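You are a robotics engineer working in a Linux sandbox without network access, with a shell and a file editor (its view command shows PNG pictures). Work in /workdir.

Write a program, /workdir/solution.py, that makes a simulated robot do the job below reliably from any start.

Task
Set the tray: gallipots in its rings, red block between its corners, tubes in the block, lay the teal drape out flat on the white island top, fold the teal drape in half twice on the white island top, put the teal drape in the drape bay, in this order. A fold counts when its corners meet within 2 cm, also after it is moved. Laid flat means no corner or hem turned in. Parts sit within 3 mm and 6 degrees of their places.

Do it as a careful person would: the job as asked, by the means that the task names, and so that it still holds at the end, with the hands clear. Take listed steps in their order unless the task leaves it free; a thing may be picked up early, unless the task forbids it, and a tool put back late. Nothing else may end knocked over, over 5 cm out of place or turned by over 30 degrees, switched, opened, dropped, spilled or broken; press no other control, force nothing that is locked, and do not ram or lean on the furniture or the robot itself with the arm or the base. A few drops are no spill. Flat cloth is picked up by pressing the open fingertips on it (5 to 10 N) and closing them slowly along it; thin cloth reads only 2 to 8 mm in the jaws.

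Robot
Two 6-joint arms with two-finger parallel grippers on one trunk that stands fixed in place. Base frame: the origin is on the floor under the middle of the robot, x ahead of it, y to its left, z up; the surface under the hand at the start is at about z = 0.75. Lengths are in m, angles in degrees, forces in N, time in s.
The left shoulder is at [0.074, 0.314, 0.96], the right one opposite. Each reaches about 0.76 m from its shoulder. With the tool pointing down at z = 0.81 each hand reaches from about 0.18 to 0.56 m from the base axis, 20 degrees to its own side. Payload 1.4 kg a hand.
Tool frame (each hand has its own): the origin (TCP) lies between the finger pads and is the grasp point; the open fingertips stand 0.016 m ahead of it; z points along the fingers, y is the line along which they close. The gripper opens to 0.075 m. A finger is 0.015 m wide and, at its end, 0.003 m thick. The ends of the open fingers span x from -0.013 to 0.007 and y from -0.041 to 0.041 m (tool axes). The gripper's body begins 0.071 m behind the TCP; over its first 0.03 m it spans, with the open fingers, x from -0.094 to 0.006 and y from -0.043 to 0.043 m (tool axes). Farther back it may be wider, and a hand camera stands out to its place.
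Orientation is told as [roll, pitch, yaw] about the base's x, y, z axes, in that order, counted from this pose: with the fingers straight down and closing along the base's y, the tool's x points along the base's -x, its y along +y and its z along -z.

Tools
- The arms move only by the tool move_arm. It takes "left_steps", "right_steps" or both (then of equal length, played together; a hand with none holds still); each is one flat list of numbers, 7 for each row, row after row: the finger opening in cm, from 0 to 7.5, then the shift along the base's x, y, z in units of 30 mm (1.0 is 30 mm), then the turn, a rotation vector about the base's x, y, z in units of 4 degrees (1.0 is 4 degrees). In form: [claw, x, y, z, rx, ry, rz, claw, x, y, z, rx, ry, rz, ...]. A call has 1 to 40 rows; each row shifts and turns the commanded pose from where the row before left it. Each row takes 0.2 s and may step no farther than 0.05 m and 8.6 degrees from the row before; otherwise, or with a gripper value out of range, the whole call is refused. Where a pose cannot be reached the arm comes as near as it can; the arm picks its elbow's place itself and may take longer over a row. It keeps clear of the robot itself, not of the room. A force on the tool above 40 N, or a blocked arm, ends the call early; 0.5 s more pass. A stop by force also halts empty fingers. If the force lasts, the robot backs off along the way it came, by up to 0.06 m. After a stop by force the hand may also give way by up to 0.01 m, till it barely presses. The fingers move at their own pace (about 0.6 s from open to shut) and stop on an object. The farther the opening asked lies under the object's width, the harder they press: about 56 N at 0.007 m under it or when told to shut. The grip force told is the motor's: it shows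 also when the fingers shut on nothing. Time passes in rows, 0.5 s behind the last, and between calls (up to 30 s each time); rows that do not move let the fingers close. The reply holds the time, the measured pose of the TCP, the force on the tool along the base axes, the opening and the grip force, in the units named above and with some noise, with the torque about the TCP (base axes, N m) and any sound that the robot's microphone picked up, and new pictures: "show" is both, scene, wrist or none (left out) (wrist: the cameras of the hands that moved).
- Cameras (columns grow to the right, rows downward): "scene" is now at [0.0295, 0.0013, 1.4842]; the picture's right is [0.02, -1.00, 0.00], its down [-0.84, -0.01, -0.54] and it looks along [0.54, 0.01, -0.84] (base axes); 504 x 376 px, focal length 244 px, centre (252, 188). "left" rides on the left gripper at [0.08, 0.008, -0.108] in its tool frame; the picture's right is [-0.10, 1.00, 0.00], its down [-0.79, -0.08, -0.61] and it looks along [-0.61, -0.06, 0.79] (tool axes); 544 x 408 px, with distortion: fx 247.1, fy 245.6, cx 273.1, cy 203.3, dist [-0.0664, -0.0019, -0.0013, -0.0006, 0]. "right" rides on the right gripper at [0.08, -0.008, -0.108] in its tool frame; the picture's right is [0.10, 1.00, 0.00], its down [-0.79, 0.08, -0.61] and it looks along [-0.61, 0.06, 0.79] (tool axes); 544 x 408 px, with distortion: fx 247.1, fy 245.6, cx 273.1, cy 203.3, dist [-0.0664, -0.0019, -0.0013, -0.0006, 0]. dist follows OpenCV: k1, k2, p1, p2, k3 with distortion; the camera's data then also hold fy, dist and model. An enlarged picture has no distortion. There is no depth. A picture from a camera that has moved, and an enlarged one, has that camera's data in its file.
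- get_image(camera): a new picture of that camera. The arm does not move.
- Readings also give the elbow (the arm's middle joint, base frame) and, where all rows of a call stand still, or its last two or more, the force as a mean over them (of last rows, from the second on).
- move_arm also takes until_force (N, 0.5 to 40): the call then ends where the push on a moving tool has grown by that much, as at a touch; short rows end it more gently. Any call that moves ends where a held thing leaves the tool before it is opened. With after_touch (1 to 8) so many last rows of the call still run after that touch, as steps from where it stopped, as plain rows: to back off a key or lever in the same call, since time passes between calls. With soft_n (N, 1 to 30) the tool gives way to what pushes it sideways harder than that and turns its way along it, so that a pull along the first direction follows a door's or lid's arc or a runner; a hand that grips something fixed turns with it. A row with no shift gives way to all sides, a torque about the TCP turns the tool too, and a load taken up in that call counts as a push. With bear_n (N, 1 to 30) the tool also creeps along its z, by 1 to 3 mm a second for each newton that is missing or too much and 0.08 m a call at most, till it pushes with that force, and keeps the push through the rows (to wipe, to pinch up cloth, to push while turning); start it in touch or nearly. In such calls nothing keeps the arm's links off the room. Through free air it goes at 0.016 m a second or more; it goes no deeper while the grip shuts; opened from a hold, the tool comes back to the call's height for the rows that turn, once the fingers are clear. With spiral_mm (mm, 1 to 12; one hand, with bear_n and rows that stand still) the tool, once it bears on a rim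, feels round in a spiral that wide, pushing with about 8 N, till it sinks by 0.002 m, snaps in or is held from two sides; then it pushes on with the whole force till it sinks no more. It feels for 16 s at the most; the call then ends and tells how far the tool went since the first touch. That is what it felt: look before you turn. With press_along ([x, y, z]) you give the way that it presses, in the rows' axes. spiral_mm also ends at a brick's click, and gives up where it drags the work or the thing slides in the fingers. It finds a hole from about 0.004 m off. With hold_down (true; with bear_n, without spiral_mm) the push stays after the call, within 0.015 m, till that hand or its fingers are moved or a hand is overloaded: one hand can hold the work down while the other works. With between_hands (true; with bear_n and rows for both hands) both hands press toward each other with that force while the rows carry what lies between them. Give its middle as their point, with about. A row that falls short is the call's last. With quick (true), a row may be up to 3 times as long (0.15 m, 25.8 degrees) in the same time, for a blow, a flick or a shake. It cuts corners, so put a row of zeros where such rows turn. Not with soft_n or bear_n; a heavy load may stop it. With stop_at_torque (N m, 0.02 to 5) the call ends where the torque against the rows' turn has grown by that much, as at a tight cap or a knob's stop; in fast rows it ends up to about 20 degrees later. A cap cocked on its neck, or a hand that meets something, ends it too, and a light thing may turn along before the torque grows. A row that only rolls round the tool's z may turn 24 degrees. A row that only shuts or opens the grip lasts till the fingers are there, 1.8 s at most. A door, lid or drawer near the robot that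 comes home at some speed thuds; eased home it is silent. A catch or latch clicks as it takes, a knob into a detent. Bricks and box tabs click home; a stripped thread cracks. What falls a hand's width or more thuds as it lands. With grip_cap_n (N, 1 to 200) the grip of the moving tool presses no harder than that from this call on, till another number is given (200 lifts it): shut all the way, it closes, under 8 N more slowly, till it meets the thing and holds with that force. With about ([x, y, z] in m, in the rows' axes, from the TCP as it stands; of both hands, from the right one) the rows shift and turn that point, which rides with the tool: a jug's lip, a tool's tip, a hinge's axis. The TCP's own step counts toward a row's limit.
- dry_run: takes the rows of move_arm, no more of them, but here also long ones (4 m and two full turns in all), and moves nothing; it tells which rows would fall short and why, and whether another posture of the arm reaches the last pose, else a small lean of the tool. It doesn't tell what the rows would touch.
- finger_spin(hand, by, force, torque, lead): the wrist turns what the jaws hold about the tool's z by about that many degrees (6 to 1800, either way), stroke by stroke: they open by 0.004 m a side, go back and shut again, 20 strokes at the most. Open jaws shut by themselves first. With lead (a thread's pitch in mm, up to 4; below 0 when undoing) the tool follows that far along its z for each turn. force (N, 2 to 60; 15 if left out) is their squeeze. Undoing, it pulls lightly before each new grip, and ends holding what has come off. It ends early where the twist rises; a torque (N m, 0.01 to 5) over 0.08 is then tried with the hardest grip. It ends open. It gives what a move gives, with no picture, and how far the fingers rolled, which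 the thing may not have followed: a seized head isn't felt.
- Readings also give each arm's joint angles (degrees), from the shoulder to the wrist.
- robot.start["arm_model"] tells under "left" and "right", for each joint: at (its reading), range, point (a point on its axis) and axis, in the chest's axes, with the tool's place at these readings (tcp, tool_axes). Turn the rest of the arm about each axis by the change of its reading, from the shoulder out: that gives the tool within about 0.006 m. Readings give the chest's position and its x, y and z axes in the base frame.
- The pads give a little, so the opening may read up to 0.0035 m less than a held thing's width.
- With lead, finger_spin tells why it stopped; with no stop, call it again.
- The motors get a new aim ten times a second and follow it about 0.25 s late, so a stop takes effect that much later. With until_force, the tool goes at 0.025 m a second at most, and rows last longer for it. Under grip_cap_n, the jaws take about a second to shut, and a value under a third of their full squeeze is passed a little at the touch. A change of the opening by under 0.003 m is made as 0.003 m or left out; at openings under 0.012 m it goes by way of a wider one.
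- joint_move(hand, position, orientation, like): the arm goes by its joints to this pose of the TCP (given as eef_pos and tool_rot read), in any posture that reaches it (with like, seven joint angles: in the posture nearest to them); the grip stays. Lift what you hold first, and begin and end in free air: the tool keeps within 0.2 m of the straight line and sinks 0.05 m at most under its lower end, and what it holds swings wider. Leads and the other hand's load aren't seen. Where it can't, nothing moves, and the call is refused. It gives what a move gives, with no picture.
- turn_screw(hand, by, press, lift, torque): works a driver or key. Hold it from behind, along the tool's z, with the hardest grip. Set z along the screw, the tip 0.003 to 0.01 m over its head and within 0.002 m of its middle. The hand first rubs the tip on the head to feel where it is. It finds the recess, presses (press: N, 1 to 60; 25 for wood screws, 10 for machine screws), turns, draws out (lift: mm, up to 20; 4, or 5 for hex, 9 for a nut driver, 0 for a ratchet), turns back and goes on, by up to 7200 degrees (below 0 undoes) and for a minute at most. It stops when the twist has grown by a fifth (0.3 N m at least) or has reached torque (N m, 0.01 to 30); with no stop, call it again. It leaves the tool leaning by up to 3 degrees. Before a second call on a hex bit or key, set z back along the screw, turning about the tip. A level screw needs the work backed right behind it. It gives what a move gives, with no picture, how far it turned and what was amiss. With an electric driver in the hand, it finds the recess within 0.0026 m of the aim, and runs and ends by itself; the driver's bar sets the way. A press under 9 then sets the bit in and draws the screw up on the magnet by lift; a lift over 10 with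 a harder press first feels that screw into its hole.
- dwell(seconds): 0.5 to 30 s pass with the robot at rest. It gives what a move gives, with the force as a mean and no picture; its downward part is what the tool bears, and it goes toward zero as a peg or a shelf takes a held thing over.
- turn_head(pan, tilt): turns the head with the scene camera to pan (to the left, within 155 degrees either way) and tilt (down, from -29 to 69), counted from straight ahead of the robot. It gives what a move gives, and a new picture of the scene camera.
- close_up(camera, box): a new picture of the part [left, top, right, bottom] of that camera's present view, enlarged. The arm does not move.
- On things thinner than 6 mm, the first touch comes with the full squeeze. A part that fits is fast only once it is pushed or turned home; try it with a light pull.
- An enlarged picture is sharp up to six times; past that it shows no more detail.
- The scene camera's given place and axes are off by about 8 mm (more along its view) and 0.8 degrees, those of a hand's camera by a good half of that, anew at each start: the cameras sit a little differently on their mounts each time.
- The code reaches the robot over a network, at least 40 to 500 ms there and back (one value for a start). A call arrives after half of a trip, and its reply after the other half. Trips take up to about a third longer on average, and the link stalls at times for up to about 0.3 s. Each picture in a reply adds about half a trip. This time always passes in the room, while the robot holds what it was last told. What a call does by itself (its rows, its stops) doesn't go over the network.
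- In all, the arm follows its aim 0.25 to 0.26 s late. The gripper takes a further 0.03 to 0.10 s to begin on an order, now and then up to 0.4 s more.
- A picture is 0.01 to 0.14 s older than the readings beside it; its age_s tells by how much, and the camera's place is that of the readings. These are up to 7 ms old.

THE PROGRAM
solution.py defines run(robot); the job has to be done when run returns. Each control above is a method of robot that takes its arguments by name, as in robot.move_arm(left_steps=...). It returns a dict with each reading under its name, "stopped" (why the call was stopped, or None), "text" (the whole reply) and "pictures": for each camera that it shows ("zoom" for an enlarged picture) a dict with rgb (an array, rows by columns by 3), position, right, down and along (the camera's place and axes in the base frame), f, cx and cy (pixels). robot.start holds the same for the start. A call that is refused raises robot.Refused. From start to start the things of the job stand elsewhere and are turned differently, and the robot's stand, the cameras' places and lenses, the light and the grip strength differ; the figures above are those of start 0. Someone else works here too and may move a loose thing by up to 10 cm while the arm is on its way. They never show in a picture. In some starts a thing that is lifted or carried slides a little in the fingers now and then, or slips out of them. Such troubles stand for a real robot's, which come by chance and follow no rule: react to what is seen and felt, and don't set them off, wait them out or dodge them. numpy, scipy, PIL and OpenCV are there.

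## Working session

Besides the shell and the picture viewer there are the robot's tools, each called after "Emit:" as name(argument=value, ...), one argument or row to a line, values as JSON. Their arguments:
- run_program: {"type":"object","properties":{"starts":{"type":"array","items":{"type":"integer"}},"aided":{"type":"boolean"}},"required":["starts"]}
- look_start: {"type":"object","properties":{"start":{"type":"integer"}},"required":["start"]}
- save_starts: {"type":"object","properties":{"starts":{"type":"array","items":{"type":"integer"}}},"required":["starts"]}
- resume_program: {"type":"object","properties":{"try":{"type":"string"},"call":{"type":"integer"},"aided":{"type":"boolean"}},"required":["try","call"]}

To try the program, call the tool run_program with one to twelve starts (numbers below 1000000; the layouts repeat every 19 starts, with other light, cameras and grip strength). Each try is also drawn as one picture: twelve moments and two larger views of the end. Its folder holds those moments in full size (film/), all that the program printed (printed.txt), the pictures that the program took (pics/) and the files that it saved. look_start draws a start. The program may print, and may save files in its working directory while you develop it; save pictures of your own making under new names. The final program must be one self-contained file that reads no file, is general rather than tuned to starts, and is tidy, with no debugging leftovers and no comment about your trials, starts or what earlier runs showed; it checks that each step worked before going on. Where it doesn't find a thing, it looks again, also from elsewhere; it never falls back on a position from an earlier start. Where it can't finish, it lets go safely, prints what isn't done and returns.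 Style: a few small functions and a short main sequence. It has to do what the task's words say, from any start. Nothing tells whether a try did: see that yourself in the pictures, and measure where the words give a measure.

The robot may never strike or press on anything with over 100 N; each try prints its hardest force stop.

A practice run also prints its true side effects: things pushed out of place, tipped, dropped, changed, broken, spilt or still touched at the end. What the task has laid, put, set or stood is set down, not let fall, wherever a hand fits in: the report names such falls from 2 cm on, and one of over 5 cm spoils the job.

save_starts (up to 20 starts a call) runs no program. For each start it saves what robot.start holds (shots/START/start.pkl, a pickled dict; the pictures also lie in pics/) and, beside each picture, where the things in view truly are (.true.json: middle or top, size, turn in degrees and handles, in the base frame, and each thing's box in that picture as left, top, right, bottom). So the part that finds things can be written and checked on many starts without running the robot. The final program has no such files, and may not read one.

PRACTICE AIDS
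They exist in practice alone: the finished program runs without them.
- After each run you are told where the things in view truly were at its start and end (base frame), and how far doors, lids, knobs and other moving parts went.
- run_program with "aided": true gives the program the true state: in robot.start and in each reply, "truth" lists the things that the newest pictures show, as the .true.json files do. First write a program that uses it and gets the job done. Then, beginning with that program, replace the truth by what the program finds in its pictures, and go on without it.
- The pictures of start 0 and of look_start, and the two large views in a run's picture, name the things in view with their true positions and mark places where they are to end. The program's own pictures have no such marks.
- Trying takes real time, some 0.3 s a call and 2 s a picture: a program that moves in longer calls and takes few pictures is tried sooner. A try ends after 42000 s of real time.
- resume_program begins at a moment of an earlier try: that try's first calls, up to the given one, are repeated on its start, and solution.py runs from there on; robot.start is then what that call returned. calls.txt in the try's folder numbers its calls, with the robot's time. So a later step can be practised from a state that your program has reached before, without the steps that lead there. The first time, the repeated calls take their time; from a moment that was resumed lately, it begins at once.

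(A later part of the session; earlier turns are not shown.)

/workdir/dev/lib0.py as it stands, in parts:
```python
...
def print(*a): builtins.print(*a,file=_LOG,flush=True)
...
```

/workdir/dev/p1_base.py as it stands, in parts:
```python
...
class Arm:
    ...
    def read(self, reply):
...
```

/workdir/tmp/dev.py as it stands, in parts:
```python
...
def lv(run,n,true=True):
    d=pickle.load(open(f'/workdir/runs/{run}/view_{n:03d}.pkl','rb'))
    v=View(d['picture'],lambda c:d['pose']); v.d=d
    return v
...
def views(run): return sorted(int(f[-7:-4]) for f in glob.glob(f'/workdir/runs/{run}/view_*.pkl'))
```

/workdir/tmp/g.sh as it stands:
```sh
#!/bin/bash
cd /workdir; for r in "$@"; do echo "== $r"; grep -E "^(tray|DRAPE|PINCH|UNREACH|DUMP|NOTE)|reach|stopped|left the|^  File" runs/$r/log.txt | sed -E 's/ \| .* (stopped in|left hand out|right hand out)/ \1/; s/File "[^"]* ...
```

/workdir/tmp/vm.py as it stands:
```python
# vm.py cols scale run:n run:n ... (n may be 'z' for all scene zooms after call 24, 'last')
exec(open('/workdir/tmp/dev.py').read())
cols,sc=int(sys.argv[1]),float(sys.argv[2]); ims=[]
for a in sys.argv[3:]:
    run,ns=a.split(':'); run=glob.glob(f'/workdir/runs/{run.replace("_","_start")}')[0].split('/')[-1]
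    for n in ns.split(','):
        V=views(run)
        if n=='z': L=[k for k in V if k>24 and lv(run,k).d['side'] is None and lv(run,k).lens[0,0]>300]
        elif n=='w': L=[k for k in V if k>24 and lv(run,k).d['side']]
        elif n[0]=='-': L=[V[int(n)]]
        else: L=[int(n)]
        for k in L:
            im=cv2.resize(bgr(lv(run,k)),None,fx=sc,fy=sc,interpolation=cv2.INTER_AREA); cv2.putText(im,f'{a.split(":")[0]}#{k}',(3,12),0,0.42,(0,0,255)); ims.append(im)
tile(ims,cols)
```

Emit:
run_program(
  starts=[14,5,9,17,2,11],
  aided=true,
)

```text
start 14: the program ran to its end; ended at 109 s after 56 calls; force stops 0; side effects: et drape is still touched; picture: runs/037_start14/film.png
truly, at the start (base frame, m): steel gallipot middle [0.297, 0.261, 0.765], turned -72.0 degrees; steel gallipot middle [0.381, 0.255, 0.765], turned 105.0 degrees; red tube block middle [0.491, 0.275, 0.764], turned -83.0 degrees; flushing tube middle [0.564, 0.294, 0.794], turned -93.0 degrees; flushing tube middle [0.608, 0.292, 0.794], turned -93.0 degrees; teal drape middle [0.379, -0.332, 0.756], its own corners [[0.26, -0.202, 0.751], [0.279, -0.554, 0.751], [0.473, -0.445, 0.751], [0.458, -0.109, 0.751]], 47% lying open; white island top top [0.475, -0.265, 0.75], turned -90.0 degrees; drape bay top [0.486, 0.08, 0.754], turned -90.0 degrees; transfer tray middle [0.428, 0.08, 0.76], turned -90.0 degrees; island labels drawer middle [0.36, 0.015, 0.617], slid to 0.0 (shut 0.0, open 0.361); white tube stand middle [0.586, 0.293, 0.763], turned -93.0 degrees
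truly, at the end (base frame, m): red tube block middle [0.491, 0.275, 0.764], turned -83.0 degrees; flushing tube middle [0.564, 0.294, 0.794], turned -93.0 degrees; flushing tube middle [0.608, 0.292, 0.794], turned -93.0 degrees; teal drape middle [0.408, -0.314, 0.786], its own corners [[0.374, -0.192, 0.918], [0.314, -0.474, 0.755], [0.476, -0.439, 0.751], [0.462, -0.105, 0.751]], 28% lying open; white island top top [0.475, -0.265, 0.75], turned -90.0 degrees; island denuding drawer middle [0.36, -0.595, 0.617], slid to 0.0 (shut 0.0, open 0.361); transfer tray middle [0.428, 0.08, 0.76], turned -90.0 degrees; island labels drawer middle [0.36, 0.015, 0.617], slid to 0.0 (shut 0.0, open 0.361)
truly, parts that move: island labels drawer slides from 0 (shut) to 361 (open) mm: 0 at the start, 0 to 0 on the way, 0 at the end; island denuding drawer slides from 0 (shut) to 361 (open) mm: 0 at the start, 0 to 0 on the way, 0 at the end; island blocks drawer slides from 0 (shut) to 361 (open) mm: 0 at the start, 0 to 0 on the way, 0 at the end

start 5: the program ran to its end; ended at 105 s after 56 calls; force stops 0; side effects: et drape is still touched; picture: runs/037_start5/film.png
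truly, at the start (base frame, m): steel gallipot middle [0.297, 0.436, 0.765], turned -108.0 degrees; steel gallipot middle [0.391, 0.409, 0.765], turned -100.0 degrees; red tube block middle [0.505, 0.425, 0.764], turned -90.0 degrees; flushing tube middle [0.578, 0.427, 0.794], turned -68.0 degrees; flushing tube middle [0.619, 0.443, 0.794], turned -68.0 degrees; teal drape middle [0.461, -0.187, 0.756], its own corners [[0.399, -0.021, 0.751], [0.286, -0.355, 0.751], [0.508, -0.327, 0.751], [0.617, -0.009, 0.751]], 48% lying open; white island top top [0.525, -0.115, 0.75], turned -90.0 degrees; drape bay top [0.536, 0.23, 0.754], turned -90.0 degrees; transfer tray middle [0.478, 0.23, 0.76], turned -90.0 degrees; island labels drawer middle [0.41, 0.165, 0.617], slid to 0.0 (shut 0.0, open 0.361)
truly, at the end (base frame, m): steel gallipot middle [0.297, 0.436, 0.765], turned -108.0 degrees; steel gallipot middle [0.391, 0.409, 0.765], turned -100.0 degrees; red tube block middle [0.505, 0.425, 0.764], turned -90.0 degrees; flushing tube middle [0.578, 0.427, 0.794], turned -68.0 degrees; flushing tube middle [0.619, 0.443, 0.794], turned -68.0 degrees; teal drape middle [0.494, -0.193, 0.788], its own corners [[0.497, -0.067, 0.923], [0.377, -0.303, 0.753], [0.525, -0.339, 0.751], [0.608, -0.017, 0.751]], 29% lying open; white island top top [0.525, -0.115, 0.75], turned -90.0 degrees; island denuding drawer middle [0.41, -0.445, 0.617], slid to 0.0 (shut 0.0, open 0.361); transfer tray middle [0.478, 0.23, 0.76], turned -90.0 degrees; island labels drawer middle [0.41, 0.165, 0.617], slid to 0.0 (shut 0.0, open 0.361); island fourth cable flap middle [0.858, 0.037, 0.742], turned to -0.0 degrees (shut 0.0, open 95.0)
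truly, parts that move: island labels drawer slides from 0 (shut) to 361 (open) mm: 0 at the start, 0 to 0 on the way, 0 at the end; island denuding drawer slides from 0 (shut) to 361 (open) mm: 0 at the start, 0 to 0 on the way, 0 at the end; yellow carry incubator lid turns from 0 (shut) to 95 (open) degrees: -0 at the start, -0 to -0 on the way, -0 at the end; island tissue drawer slides from 0 (shut) to 361 (open) mm: 0 at the start, 0 to 0 on the way, 0 at the end; island blocks drawer slides from 0 (shut) to 361 (open) mm: 0 at the start, 0 to 0 on the way, 0 at the end; island fourth cable flap turns from 0 (shut) to 95 (open) degrees: -0 at the start, -0 to -0 on the way, -0 at the end

start 9: the program ran to its end; ended at 199 s after 108 calls; force stops 0; side effects: none; picture: runs/037_start9/film.png
truly, at the start (base frame, m): steel gallipot middle [0.295, 0.306, 0.765], turned -78.0 degrees; steel gallipot middle [0.361, 0.283, 0.765], turned -91.0 degrees; red tube block middle [0.435, 0.279, 0.764], turned -99.0 degrees; flushing tube middle [0.529, 0.255, 0.794], turned -75.0 degrees; flushing tube middle [0.571, 0.266, 0.794], turned -75.0 degrees; teal drape middle [0.462, -0.344, 0.756], its own corners [[0.314, -0.248, 0.751], [0.423, -0.584, 0.751], [0.583, -0.43, 0.751], [0.482, -0.108, 0.751]], 48% lying open; white island top top [0.475, -0.265, 0.75], turned -90.0 degrees; drape bay top [0.486, 0.08, 0.754], turned -90.0 degrees; transfer tray middle [0.428, 0.08, 0.76], turned -90.0 degrees; island labels drawer middle [0.36, 0.015, 0.617], slid to 0.0 (shut 0.0, open 0.361); white tube stand middle [0.55, 0.261, 0.763], turned -75.0 degrees
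truly, at the end (base frame, m): steel gallipot middle [0.295, 0.306, 0.765], turned -78.0 degrees; steel gallipot middle [0.361, 0.283, 0.765], turned -91.0 degrees; red tube block middle [0.435, 0.279, 0.764], turned -99.0 degrees; flushing tube middle [0.529, 0.255, 0.794], turned -75.0 degrees; flushing tube middle [0.571, 0.266, 0.794], turned -75.0 degrees; teal drape middle [0.431, -0.261, 0.753], its own corners [[0.264, -0.35, 0.753], [0.233, -0.362, 0.751], [0.636, -0.354, 0.751], [0.62, -0.305, 0.765]], 55% lying open; white island top top [0.475, -0.265, 0.75], turned -90.0 degrees; drape bay top [0.485, 0.081, 0.754], turned -90.0 degrees; island denuding drawer middle [0.36, -0.595, 0.617], slid to 0.0 (shut 0.0, open 0.361)
truly, parts that move: island labels drawer slides from 0 (shut) to 361 (open) mm: 0 at the start, 0 to 0 on the way, 0 at the end; island denuding drawer slides from 0 (shut) to 361 (open) mm: 0 at the start, 0 to 0 on the way, 0 at the end; island tissue drawer slides from 0 (shut) to 361 (open) mm: 0 at the start, 0 to 0 on the way, 0 at the end; island blocks drawer slides from 0 (shut) to 361 (open) mm: 0 at the start, 0 to 0 on the way, 0 at the end; island third cable flap turns from 0 (shut) to 95 (open) degrees: -0 at the start, -0 to -0 on the way, -0 at the end; island fourth cable flap turns from 0 (shut) to 95 (open) degrees: -0 at the start, -0 to -0 on the way, -0 at the end

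start 17: the program ran to its end; ended at 189 s after 115 calls; force stops 0; side effects: et drape is still touched; picture: runs/037_start17/film.png
truly, at the start (base frame, m): steel gallipot middle [0.27, 0.384, 0.765], turned -102.0 degrees; steel gallipot middle [0.338, 0.396, 0.765], turned 77.0 degrees; red tube block middle [0.433, 0.363, 0.764], turned -89.0 degrees; flushing tube middle [0.504, 0.361, 0.794], turned -74.0 degrees; flushing tube middle [0.546, 0.373, 0.794], turned -74.0 degrees; teal drape middle [0.376, -0.252, 0.756], its own corners [[0.3, -0.092, 0.751], [0.216, -0.435, 0.751], [0.434, -0.387, 0.751], [0.516, -0.061, 0.751]], 48% lying open; white island top top [0.475, -0.165, 0.75], turned -90.0 degrees; drape bay top [0.486, 0.18, 0.754], turned -90.0 degrees; transfer tray middle [0.428, 0.18, 0.76], turned -90.0 degrees; white tube stand middle [0.525, 0.367, 0.763], turned -74.0 degrees; island labels drawer middle [0.36, 0.115, 0.617], slid to 0.0 (shut 0.0, open 0.361)
truly, at the end (base frame, m): steel gallipot middle [0.27, 0.384, 0.765], turned -102.0 degrees; steel gallipot middle [0.338, 0.396, 0.765], turned 77.0 degrees; red tube block middle [0.433, 0.363, 0.764], turned -89.0 degrees; flushing tube middle [0.504, 0.361, 0.794], turned -74.0 degrees; flushing tube middle [0.546, 0.373, 0.794], turned -74.0 degrees; teal drape middle [0.431, -0.23, 0.754], its own corners [[0.238, -0.27, 0.752], [0.208, -0.304, 0.751], [0.621, -0.351, 0.751], [0.61, -0.261, 0.766]], 55% lying open; white island top top [0.475, -0.165, 0.75], turned -90.0 degrees; drape bay top [0.486, 0.18, 0.754], turned -90.0 degrees; island denuding drawer middle [0.36, -0.495, 0.617], slid to 0.0 (shut 0.0, open 0.361); island fourth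 cable flap middle [0.808, -0.013, 0.742], turned to -0.0 degrees (shut 0.0, open 95.0); island third cable flap middle [0.832, -0.538, 0.742], turned to -0.0 degrees (shut 0.0, open 95.0); island labels drawer middle [0.36, 0.115, 0.617], slid to 0.0 (shut 0.0, open 0.361); island blocks drawer middle [0.352, -0.495, 0.428], slid to 0.0 (shut 0.0, open 0.361)
truly, parts that move: island labels drawer slides from 0 (shut) to 361 (open) mm: 0 at the start, 0 to 0 on the way, 0 at the end; island denuding drawer slides from 0 (shut) to 361 (open) mm: 0 at the start, 0 to 0 on the way, 0 at the end; yellow carry incubator lid turns from 0 (shut) to 95 (open) degrees: -0 at the start, -0 to -0 on the way, -0 at the end; island tissue drawer slides from 0 (shut) to 361 (open) mm: 0 at the start, 0 to 0 on the way, 0 at the end; yellow carry incubator power switch turns from -11 (shut) to 11 (open) degrees: -11 at the start, -11 to -11 on the way, -11 at the end; island blocks drawer slides from 0 (shut) to 361 (open) mm: 0 at the start, 0 to 0 on the way, 0 at the end; island fourth cable flap turns from 0 (shut) to 95 (open) degrees: -0 at the start, -0 to -0 on the way, -0 at the end; island third cable flap turns from 0 (shut) to 95 (open) degrees: -0 at the start, -0 to -0 on the way, -0 at the end

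start 2: the program ran to its end; ended at 142 s after 77 calls; force stops 0; side effects: et drape is still touched; picture: runs/037_start2/film.png
truly, at the start (base frame, m): steel gallipot middle [0.286, 0.352, 0.765], turned -104.0 degrees; steel gallipot middle [0.37, 0.327, 0.765], turned -84.0 degrees; red tube block middle [0.484, 0.326, 0.764], turned -111.0 degrees; flushing tube middle [0.573, 0.314, 0.794], turned -62.0 degrees; flushing tube middle [0.612, 0.335, 0.794], turned -62.0 degrees; teal drape middle [0.353, -0.274, 0.756], its own corners [[0.236, -0.142, 0.751], [0.249, -0.494, 0.751], [0.446, -0.39, 0.751], [0.435, -0.053, 0.751]], 48% lying open; white island top top [0.475, -0.215, 0.75], turned -90.0 degrees; drape bay top [0.486, 0.13, 0.754], turned -90.0 degrees; transfer tray middle [0.428, 0.13, 0.76], turned -90.0 degrees; island labels drawer middle [0.36, 0.065, 0.617], slid to 0.0 (shut 0.0, open 0.361); white tube stand middle [0.593, 0.324, 0.763], turned -62.0 degrees
truly, at the end (base frame, m): steel gallipot middle [0.286, 0.352, 0.765], turned -104.0 degrees; steel gallipot middle [0.37, 0.327, 0.765], turned -84.0 degrees; red tube block middle [0.484, 0.326, 0.764], turned -111.0 degrees; flushing tube middle [0.573, 0.314, 0.794], turned -62.0 degrees; flushing tube middle [0.612, 0.335, 0.794], turned -62.0 degrees; teal drape middle [0.441, -0.212, 0.755], its own corners [[0.256, -0.234, 0.77], [0.235, -0.264, 0.751], [0.631, -0.31, 0.751], [0.613, -0.262, 0.761]], 47% lying open; drape bay top [0.486, 0.13, 0.754], turned -90.0 degrees; island fourth cable flap middle [0.808, -0.062, 0.742], turned to -0.0 degrees (shut 0.0, open 95.0); island labels drawer middle [0.36, 0.065, 0.617], slid to 0.0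 (shut 0.0, open 0.361); island denuding drawer middle [0.36, -0.545, 0.617], slid to 0.0 (shut 0.0, open 0.361); island third cable flap middle [0.832, -0.588, 0.742], turned to -0.0 degrees (shut 0.0, open 95.0); transfer tray middle [0.428, 0.13, 0.76], turned -90.0 degrees
truly, parts that move: island labels drawer slides from 0 (shut) to 361 (open) mm: 0 at the start, 0 to 0 on the way, 0 at the end; island denuding drawer slides from 0 (shut) to 361 (open) mm: 0 at the start, 0 to 0 on the way, 0 at the end; yellow carry incubator lid turns from 0 (shut) to 95 (open) degrees: -0 at the start, -0 to -0 on the way, -0 at the end; island tissue drawer slides from 0 (shut) to 361 (open) mm: 0 at the start, 0 to 0 on the way, 0 at the end; island blocks drawer slides from 0 (shut) to 361 (open) mm: 0 at the start, 0 to 0 on the way, 0 at the end; island fourth cable flap turns from 0 (shut) to 95 (open) degrees: -0 at the start, -0 to -0 on the way, -0 at the end; island third cable flap turns from 0 (shut) to 95 (open) degrees: -0 at the start, -0 to -0 on the way, -0 at the end

start 11: the program ran to its end; ended at 140 s after 67 calls; force stops 0; side effects: et drape is still touched; picture: runs/037_start11/film.png
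truly, at the start (base frame, m): steel gallipot middle [0.26, 0.421, 0.765], turned 161.0 degrees; steel gallipot middle [0.35, 0.411, 0.765], turned -94.0 degrees; red tube block middle [0.465, 0.419, 0.764], turned 109.0 degrees; flushing tube middle [0.581, 0.422, 0.794], turned -111.0 degrees; flushing tube middle [0.623, 0.407, 0.794], turned -111.0 degrees; teal drape middle [0.469, -0.171, 0.756], its own corners [[0.376, -0.021, 0.751], [0.332, -0.371, 0.751], [0.543, -0.3, 0.751], [0.587, 0.035, 0.751]], 47% lying open; white island top top [0.475, -0.115, 0.75], turned -90.0 degrees; drape bay top [0.486, 0.23, 0.754], turned -90.0 degrees; transfer tray middle [0.428, 0.23, 0.76], turned -90.0 degrees; white tube stand middle [0.602, 0.414, 0.763], turned -111.0 degrees; island labels drawer middle [0.36, 0.165, 0.617], slid to 0.0 (shut 0.0, open 0.361)
truly, at the end (base frame, m): steel gallipot middle [0.26, 0.421, 0.765], turned 161.0 degrees; steel gallipot middle [0.35, 0.411, 0.765], turned -94.0 degrees; red tube block middle [0.465, 0.419, 0.764], turned 109.0 degrees; flushing tube middle [0.581, 0.422, 0.794], turned -111.0 degrees; flushing tube middle [0.623, 0.407, 0.794], turned -111.0 degrees; teal drape middle [0.468, -0.199, 0.753], its own corners [[0.259, -0.045, 0.759], [0.263, -0.372, 0.755], [0.676, -0.363, 0.751], [0.647, -0.074, 0.76]], 91% lying open; white island top top [0.475, -0.115, 0.75], turned -90.0 degrees; drape bay top [0.486, 0.23, 0.754], turned -90.0 degrees; island fourth cable flap middle [0.808, 0.037, 0.742], turned to -0.0 degrees (shut 0.0, open 95.0); island labels drawer middle [0.36, 0.165, 0.617], slid to 0.0 (shut 0.0, open 0.361); transfer tray middle [0.428, 0.23, 0.76], turned -90.0 degrees; island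 denuding drawer middle [0.36, -0.445, 0.617], slid to 0.0 (shut 0.0, open 0.361)
truly, parts that move: island labels drawer slides from 0 (shut) to 361 (open) mm: 0 at the start, 0 to 0 on the way, 0 at the end; island denuding drawer slides from 0 (shut) to 361 (open) mm: 0 at the start, 0 to 0 on the way, 0 at the end; yellow carry incubator lid turns from 0 (shut) to 95 (open) degrees: -0 at the start, -0 to -0 on the way, -0 at the end; yellow carry incubator latch turns from 0 (shut) to 90 (open) degrees: 0 at the start, 0 to 0 on the way, 0 at the end; island tissue drawer slides from 0 (shut) to 361 (open) mm: 0 at the start, 0 to 0 on the way, 0 at the end; island fourth cable flap turns from 0 (shut) to 95 (open) degrees: -0 at the start, -0 to -0 on the way, -0 at the end; island blocks drawer slides from 0 (shut) to 361 (open) mm: 0 at the start, 0 to 0 on the way, 0 at the end
```

```bash
cd /workdir; tmp/g.sh 037_start{14,5,9,17,2,11} | grep -v -E "^(  line|tray|DUMP|NOTE probe)" | sed -E "s/\{'top_z.*//; s/NOTE //; s/array//g" | cut -c1-170;  python3 tmp/vm.py 6 0.6 037_14:-1 037_5:-1 037_9:z 037_17:z 037_2:z 037_11:z
```

```text
== 037_start14
{'bite': 0.014, 'slack': 0.003, 'roll': -20, 'reach': 0.02}
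press left -0.0054 lean 25 off 0.0014 J3 57
press left -0.0004 lean 25 off -0.0009 J3 59
#31 move_arm t=70.0 stopped in row 3 (left hand): the held thing left the tool; the commanded pose is now the measured one
scoop left 0.0 taken 0.0131 reach 0.0197
press left 0.0006 lean 25 off 0.0011 J3 58
#39 move_arm t=82.1 stopped in row 3 (left hand): the held thing left the tool; the commanded pose is now the measured one
scoop left 0.0 taken 0.0191 reach 0.02
press left -0.0004 lean 25 off 0.0012 J3 58
scoop left 0.0019 taken 0.0232 reach 0.0214
press right 0.002 lean 0 off 0.0006 J3 117
scoop right 0.0013 taken 0.0146 reach 0.0187
#54 move_arm t=108.0 stopped in row 13 (right hand): the held thing left the tool; the commanded pose is now the measured one
FAILED the drape slipped out of the fingers Traceback (most recent call last):
DRAPE [[374, -192, 918], [314, -474, 755], [476, -439, 751], [462, -105, 751]] 
== 037_start5
{'bite': 0.014, 'slack': 0.012, 'roll': -20, 'reach': 0.02}
press left -0.0059 lean 0 off -0.0013 J3 52
press left -0.0005 lean 0 off -0.0018 J3 52
#31 move_arm t=68.5 stopped in row 3 (left hand): the held thing left the tool; the commanded pose is now the measured one
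scoop left 0.0 taken 0.0122 reach 0.0221
press left 0.0002 lean 0 off -0.0008 J3 51
#39 move_arm t=79.3 stopped in row 3 (left hand): the held thing left the tool; the commanded pose is now the measured one
scoop left 0.0 taken 0.0172 reach 0.0214
press left -0.0002 lean 0 off 0.0012 J3 49
scoop left 0.0015 taken 0.0232 reach 0.024
press right 0.0026 lean 0 off 0.002 J3 145
scoop right 0.0018 taken 0.016 reach 0.0191
#54 move_arm t=104.3 stopped in row 15 (right hand): the held thing left the tool; the commanded pose is now the measured one
FAILED the drape slipped out of the fingers Traceback (most recent call last):
DRAPE [[497, -67, 923], [377, -303, 753], [525, -339, 751], [608, -17, 751]] 
== 037_start9
{'bite': 0.02, 'slack': 0.003, 'roll': -20, 'reach': 0.02}
press left -0.0098 lean 40 off -0.0005 J3 49
press left -0.0004 lean 40 off -0.0001 J3 54
scoop left 0.0021 taken 0.0199 reach 0.0253
press right 0.0027 lean 0 off -0.0017 J3 70
scoop right 0.0019 taken 0.0183 reach 0.0225
DRAPE [[252, -77, 751], [258, -414, 751], [617, -442, 751], [627, -87, 751]] 
flat flat False sides [0.3372 0.3593 0.3542 0.3745] AB DC AD BC AC BD [337, 355, 375, 360, 516, 493]
press right -0.0031 lean 35 off -0.0006 J3 62
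scoop right 0.0 taken 0.0194 reach 0.0165
press right -0.0007 lean 35 off 0.0006 J3 62
scoop right 0.0021 taken 0.0246 reach 0.0185
#68 move_arm t=141.3 left hand out of reach, approached as far as the arm can: row 7 (row 7: the arm would meet the robot's body; short by 0.01 m and 1.0 degrees)
press left 0.0053 lean 0 off -0.0045 J3 81
#70 move_arm t=144.0 left hand out of reach, approached as far as the arm can: row 6 (row 6: the arm would meet the robot's body; short by 0.01 m and 1.0 degrees)
press left 0.0004 lean 0 off -0.0002 J3 80
#71 move_arm t=145.3 left hand out of reach, approached as far as the arm can: row 1 (row 1: the arm would meet the robot's body; short by 0.032 m and 4.0 degrees)
clearance 0.028
scoop left 0.0 taken 0.0198 reach 0.0209
clearance 0.028
clearance 0.019
#79 move_arm t=154.7 left hand out of reach, approached as far as the arm can: row 7 (row 7: the arm would meet the robot's body; short by 0.004 m and 1.0 degrees)
press left -0.0007 lean 0 off -0.0028 J3 78
#80 move_arm t=156.0 left hand out of reach, approached as far as the arm can: row 1 (row 1: the arm would meet the robot's body; short by 0.013 m and 1.0 degrees)
clearance 0.026
scoop left 0.0 taken 0.0212 reach 0.0217
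clearance 0.026
clearance 0.014
clearance 0.029
clearance 0.028
#88 move_arm t=165.3 left hand out of reach, approached as far as the arm can: row 7 (row 7: the arm would meet the robot's body; short by 0.011 m and 1.0 degrees)
press left 0.0003 lean 0 off 0.0007 J3 77
#89 move_arm t=166.6 left hand out of reach, approached as far as the arm can: row 1 (row 1: the arm would meet the robot's body; short by 0.029 m and 4.0 degrees)
clearance 0.017
scoop left 0.0015 taken 0.0287 reach 0.0213
DRAPE [[252, -64, 908], [226, -330, 751], [633, -353, 751], [614, -93, 905]] 
free left (([ 0.2405, -0.3333,  0.752 ]), ([ 0.0056, -0.049 ,  0.    ]))
free right None
closer -0.0010698610965577406 tips [([ 0.2619, -0.3076,  0.7641]), ([ 0.6112, -0.2781,  0.7613])] [([61., 71., 57., 12., 62., 71.]), ([-3., 51., 84.,  9., 73., 11.])]
DRAPE [[257, -292, 774], [232, -351, 751], [635, -356, 751], [615, -269, 764]] 
DRAPE [[264, -350, 753], [233, -362, 751], [636, -354, 751], [620, -305, 765]] 
fold1 flat False sides [0.1672 0.4036 0.192  0.4208] AB DC AD BC AC BD [33, 53, 359, 403, 372, 391]
== 037_start17
{'bite': 0.02, 'slack': 0.012, 'roll': -20, 'reach': 0.02}
press left -0.0029 lean 0 off -0.0017 J3 48
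#29 move_arm t=60.6 stopped in row 3 (left hand): the held thing left the tool; the commanded pose is now the measured one
scoop left 0.0006 taken 0.0183 reach 0.0197
press left -0.0 lean 0 off -0.0015 J3 50
scoop left 0.0019 taken 0.0225 reach 0.0195
press right -0.0034 lean 35 off -0.0022 J3 153
scoop right 0.0 taken 0.0178 reach 0.0148
press right 0.0008 lean 25 off -0.0017 J3 153
scoop right 0.0029 taken 0.0223 reach 0.0215
DRAPE [[263, -57, 751], [249, -398, 755], [611, -440, 751], [653, -90, 751]] 
flat flat False sides [0.3422 0.3617 0.3496 0.392 ] AB DC AD BC AC BD [341, 352, 391, 364, 517, 508]
press right 0.0057 lean 35 off 0.0053 J3 50
press right 0.0 lean 35 off -0.0022 J3 45
#72 move_arm t=139.0 stopped in row 3 (right hand): the held thing left the tool; the commanded pose is now the measured one
scoop right 0.0 taken 0.0178 reach 0.0214
press right 0.0004 lean 35 off 0.0016 J3 43
scoop right 0.0026 taken 0.0256 reach 0.0232
press left 0.0001 lean 0 off -0.0026 J3 82
clearance 0.02
#86 move_arm t=158.8 stopped in row 3 (left hand): the held thing left the tool; the commanded pose is now the measured one
scoop left 0.0 taken 0.0174 reach 0.0205
clearance 0.011
#88 move_arm t=160.7 left hand out of reach, approached as far as the arm can: row 2 (row 2: the arm would meet the other arm; short by 0.011 m and 1.0 degrees)
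clearance 0.025
press left -0.0001 lean 0 off -0.0027 J3 83
clearance 0.024
#94 move_arm t=168.3 stopped in row 3 (left hand): the held thing left the tool; the commanded pose is now the measured one
scoop left 0.0006 taken 0.0213 reach 0.0165
clearance 0.028
clearance 0.024
clearance 0.029
press left 0.0003 lean 0 off -0.0012 J3 83
clearance 0.019
scoop left 0.0019 taken 0.0268 reach 0.0189
DRAPE [[268, -56, 902], [213, -289, 752], [620, -347, 751], [624, -81, 892]] 
free left (([ 0.2239, -0.2895,  0.752 ]), ([-0.0266, -0.0376,  0.    ]))
free right None
closer 0.018528412090607925 tips [([ 0.2616, -0.2637,  0.7639]), ([ 0.6092, -0.2593,  0.7642])] [([64., 75., 35., 48., 77., 61.]), ([-2., 49., 91.,  3., 77., 15.])]
DRAPE [[238, -270, 752], [208, -304, 751], [621, -351, 751], [610, -261, 766]] 
FAILED a place is out of the left arm's reach Traceback (most recent call last):
    fold(rig, [Hold(rig.left, near, along, P['reach'], way, 1, roll=0),
               Hold(rig.right, far, -along, P['reach'], way, 1, lean=35, roll=0)], DRAPE[1], 1, P['bite'], P['slack'])
    raise Failed(f"a place is out of the {self.side} arm's reach")
<run_path>.Failed: a place is out of the left arm's reach
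DRAPE [[238, -270, 752], [208, -304, 751], [621, -351, 751], [610, -261, 766]] 
== 037_start2
{'bite': 0.027, 'slack': 0.003, 'roll': -20, 'reach': 0.02}
press left -0.0084 lean 10 off -0.0003 J3 51
press left -0.0007 lean 10 off -0.0002 J3 52
scoop left 0.0017 taken 0.0268 reach 0.0192
press right 0.0007 lean 0 off -0.002 J3 129
scoop right 0.0023 taken 0.025 reach 0.0212
DRAPE [[261, -52, 753], [264, -388, 751], [582, -406, 751], [643, -61, 751]] 
flat flat False sides [0.3365 0.3357 0.3547 0.3812] AB DC AD BC AC BD [336, 350, 382, 318, 477, 500]
press right -0.0044 lean 35 off -0.0032 J3 41
press right 0.0009 lean 35 off -0.0011 J3 45
scoop right 0.0014 taken 0.0259 reach 0.0174
press left 0.0025 lean 5 off -0.0029 J3 86
clearance 0.017
scoop left 0.002 taken 0.0241 reach 0.0183
DRAPE [[263, -43, 920], [231, -262, 751], [630, -307, 751], [621, -48, 902]] 
free left (([ 0.2518, -0.2677,  0.752 ]), ([-0.0119, -0.0022,  0.    ]))
free right (([ 0.6451, -0.3084,  0.752 ]), ([-0.0043, -0.0285,  0.    ]))
closer 0.006220766685349792 tips [([ 0.2767, -0.2456,  0.7605]), ([ 0.6235, -0.2826,  0.7607])] [([63., 72., 38., 53., 84., 64.]), ([-4., 54., 79., 14., 74., 11.])]
DRAPE [[256, -234, 770], [235, -264, 751], [631, -310, 751], [613, -262, 761]] 
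FAILED a place is out of the left arm's reach Traceback (most recent call last):
    fold(rig, [Hold(rig.left, near, along, P['reach'], way, 1, roll=0),
               Hold(rig.right, far, -along, P['reach'], way, 1, lean=35, roll=0)], DRAPE[1], 1, P['bite'], P['slack'])
    raise Failed(f"a place is out of the {self.side} arm's reach")
<run_path>.Failed: a place is out of the left arm's reach
DRAPE [[256, -234, 770], [235, -264, 751], [631, -310, 751], [613, -262, 761]] 
== 037_start11
{'bite': 0.027, 'slack': 0.012, 'roll': -20, 'reach': 0.02}
press left -0.0052 lean 0 off -0.0026 J3 52
press left -0.0005 lean 0 off -0.0005 J3 52
scoop left 0.0022 taken 0.0265 reach 0.0206
press right 0.0033 lean 0 off -0.0047 J3 132
press right 0.0001 lean 0 off -0.0014 J3 132
scoop right 0.002 taken 0.0256 reach 0.0177
DRAPE [[262, -44, 754], [264, -390, 756], [635, -399, 751], [650, -46, 751]] 
flat flat False sides [0.3469 0.3665 0.35   0.389 ] AB DC AD BC AC BD [346, 353, 388, 371, 514, 517]
press right -0.004 lean 40 off 0.0004 J3 52
press right -0.0007 lean 40 off 0.0004 J3 53
scoop right 0.0022 taken 0.0274 reach 0.0164
clearance 0.023
clearance 0.024
press left -0.0009 lean 0 off -0.0004 J3 82
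clearance 0.028
clearance 0.006
FAILED the arms would get in each other's way Traceback (most recent call last):
    fold(rig, [Hold(rig.left, near, along, P['reach'], way, 1, roll=0),
               Hold(rig.right, far, -along, P['reach'], way, 1, lean=35, roll=0)], DRAPE[1], 1, P['bite'], P['slack'])
    stopped = self.play({arm: arm.aims(poses[arm], np.(push)) for arm in paths}, **options)
DRAPE [[259, -45, 759], [263, -372, 755], [676, -363, 751], [647, -74, 760]] 
```

View /workdir/tmp/m.png

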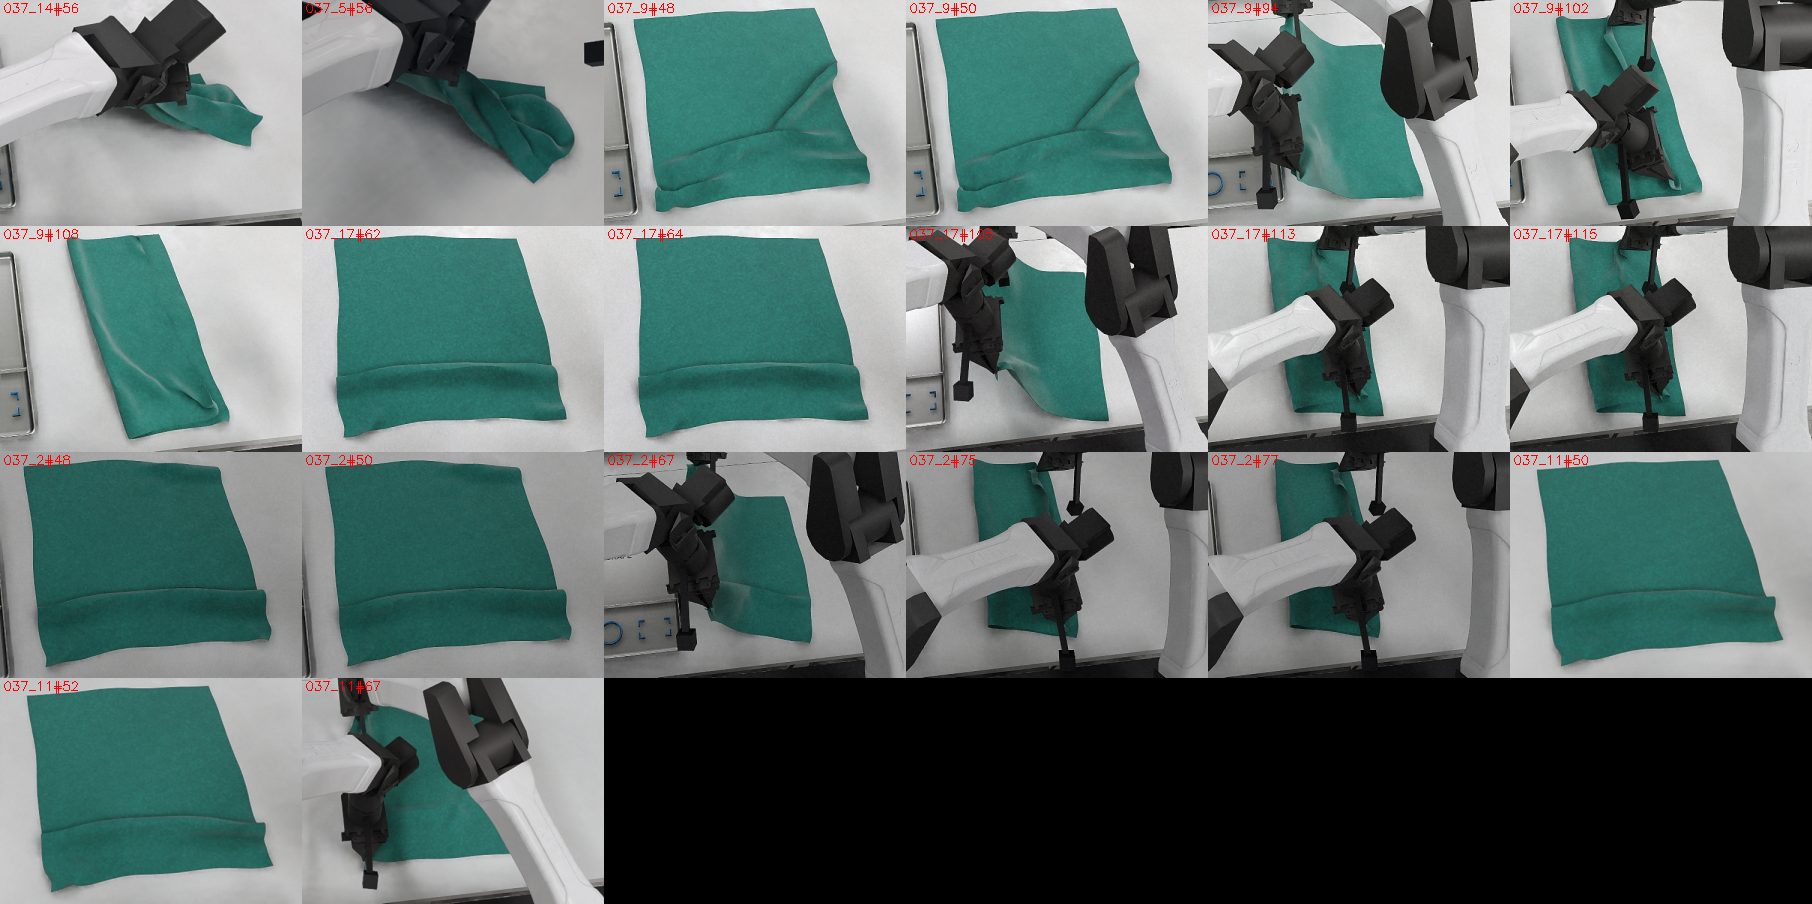

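```bash
cd /workdir; ls -d runs/02[3-9]* runs/03[0-2]*; cat dev/c4.py dev/e8.py | head -60; python3 - <<'E'
exec(open('/workdir/tmp/dev.py').read())
for r in sorted(glob.glob('/workdir/runs/026*')+glob.glob('/workdir/runs/030*')):
    r=r.split('/')[-1]; print(r,[(k,lv(r,k).d['side'],int(lv(r,k).lens[0,0])) for k in views(r)])
E
```

```text
runs/023_start14
runs/024_start14
runs/025_start14
runs/026_start14
runs/027_start14
runs/028_start14
runs/029_start14
runs/030_start14
runs/031_start14
runs/032_start14
def rolled(arm,e,n,lean=0):
    yaw=arm.bearing(e)+wrapped(heading(n)+90-arm.bearing(e),180)
    base=hand_pose([0,0,0],yaw,lean)[:3,:3]
    return lambda t: turn(np.cross(n,UP)*np.radians(t))@base
def scoop1(rig,a,e,n,tilt=3,force=10,opening=0.045,out=0.006,end_tilt=10,steps=5,lean=0):
    ax=rolled(a,e,n,lean)
    tip=level(e-n*out,TOP); a.opening=opening
    rig.travel({a:shifted(scoop_pose(ax(tilt),tip,n,opening),UP*0.06)})
    v=rig.look(a); q=v.on_level(teal_outline(v),CLOTH+0.001)-e; t=np.cross(UP,n)
    d=(q@n)[(np.abs(q@t)<0.04)&(np.abs(q@n)<0.04)]; tip=tip+n*np.median(d); log('NOTE edge',len(d),np.median(d))
    p=scoop_pose(ax(tilt),tip,n,opening)
    press(rig,{a:p},force)
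    rig.call('close_up',camera=a.side,box=[155,50,395,230])
    ops=np.r_[np.linspace(opening,0.012,steps)[1:],0]; ts=np.linspace(tilt,end_tilt,steps+1)[1:]
    path=[scoop_pose(ax(t),tip+n*(opening-w),n,w) for w,t in zip(np.maximum(ops,0.004),ts)]
    if rig.play({a:a.aims(path,-UP*force)},{a:ops}): rig.grip([a],0)
    rig.move({a:[shifted(path[-1],UP*0.025)]},speed=0.05,learn=False)
    log('PINCH',a.width); rig.call('close_up',camera=a.side,box=[155,50,395,230])
    return ax,tip_of(path[-1])
def at_tip(tip,axes): return frame(tip-axes[:,2]*0.016,axes)
def run(robot):
    rig,tray=begin(robot)
    fold1(rig,tray); dump(rig,'fold1',tray=tray)
    fold2(rig,tray); dump(rig,'fold2',tray=tray)
026_start14 [(48, None, 232), (51, 'left', 247), (52, 'right', 247), (62, None, 232), (63, None, 623), (65, None, 232), (66, None, 914), (75, None, 232), (76, None, 909), (79, 'left', 247), (80, 'right', 247)]
030_start14 [(48, None, 232), (51, 'left', 247), (52, 'right', 247), (58, None, 232), (59, None, 504), (61, None, 232), (62, None, 731), (64, None, 232), (65, None, 854), (69, None, 232), (70, None, 856)]
```

```bash
cd /workdir && python3 tmp/vm.py 4 0.9 026_14:63,66,76 030_14:59,62,65,70 037_9:102,108 037_2:w | head -3; python3 tmp/vm.py 4 0.9 026_14:63,66,76 030_14:59,62,65,70 037_9:102,108,96,97 037_2:70
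```

```text
(no output)
```

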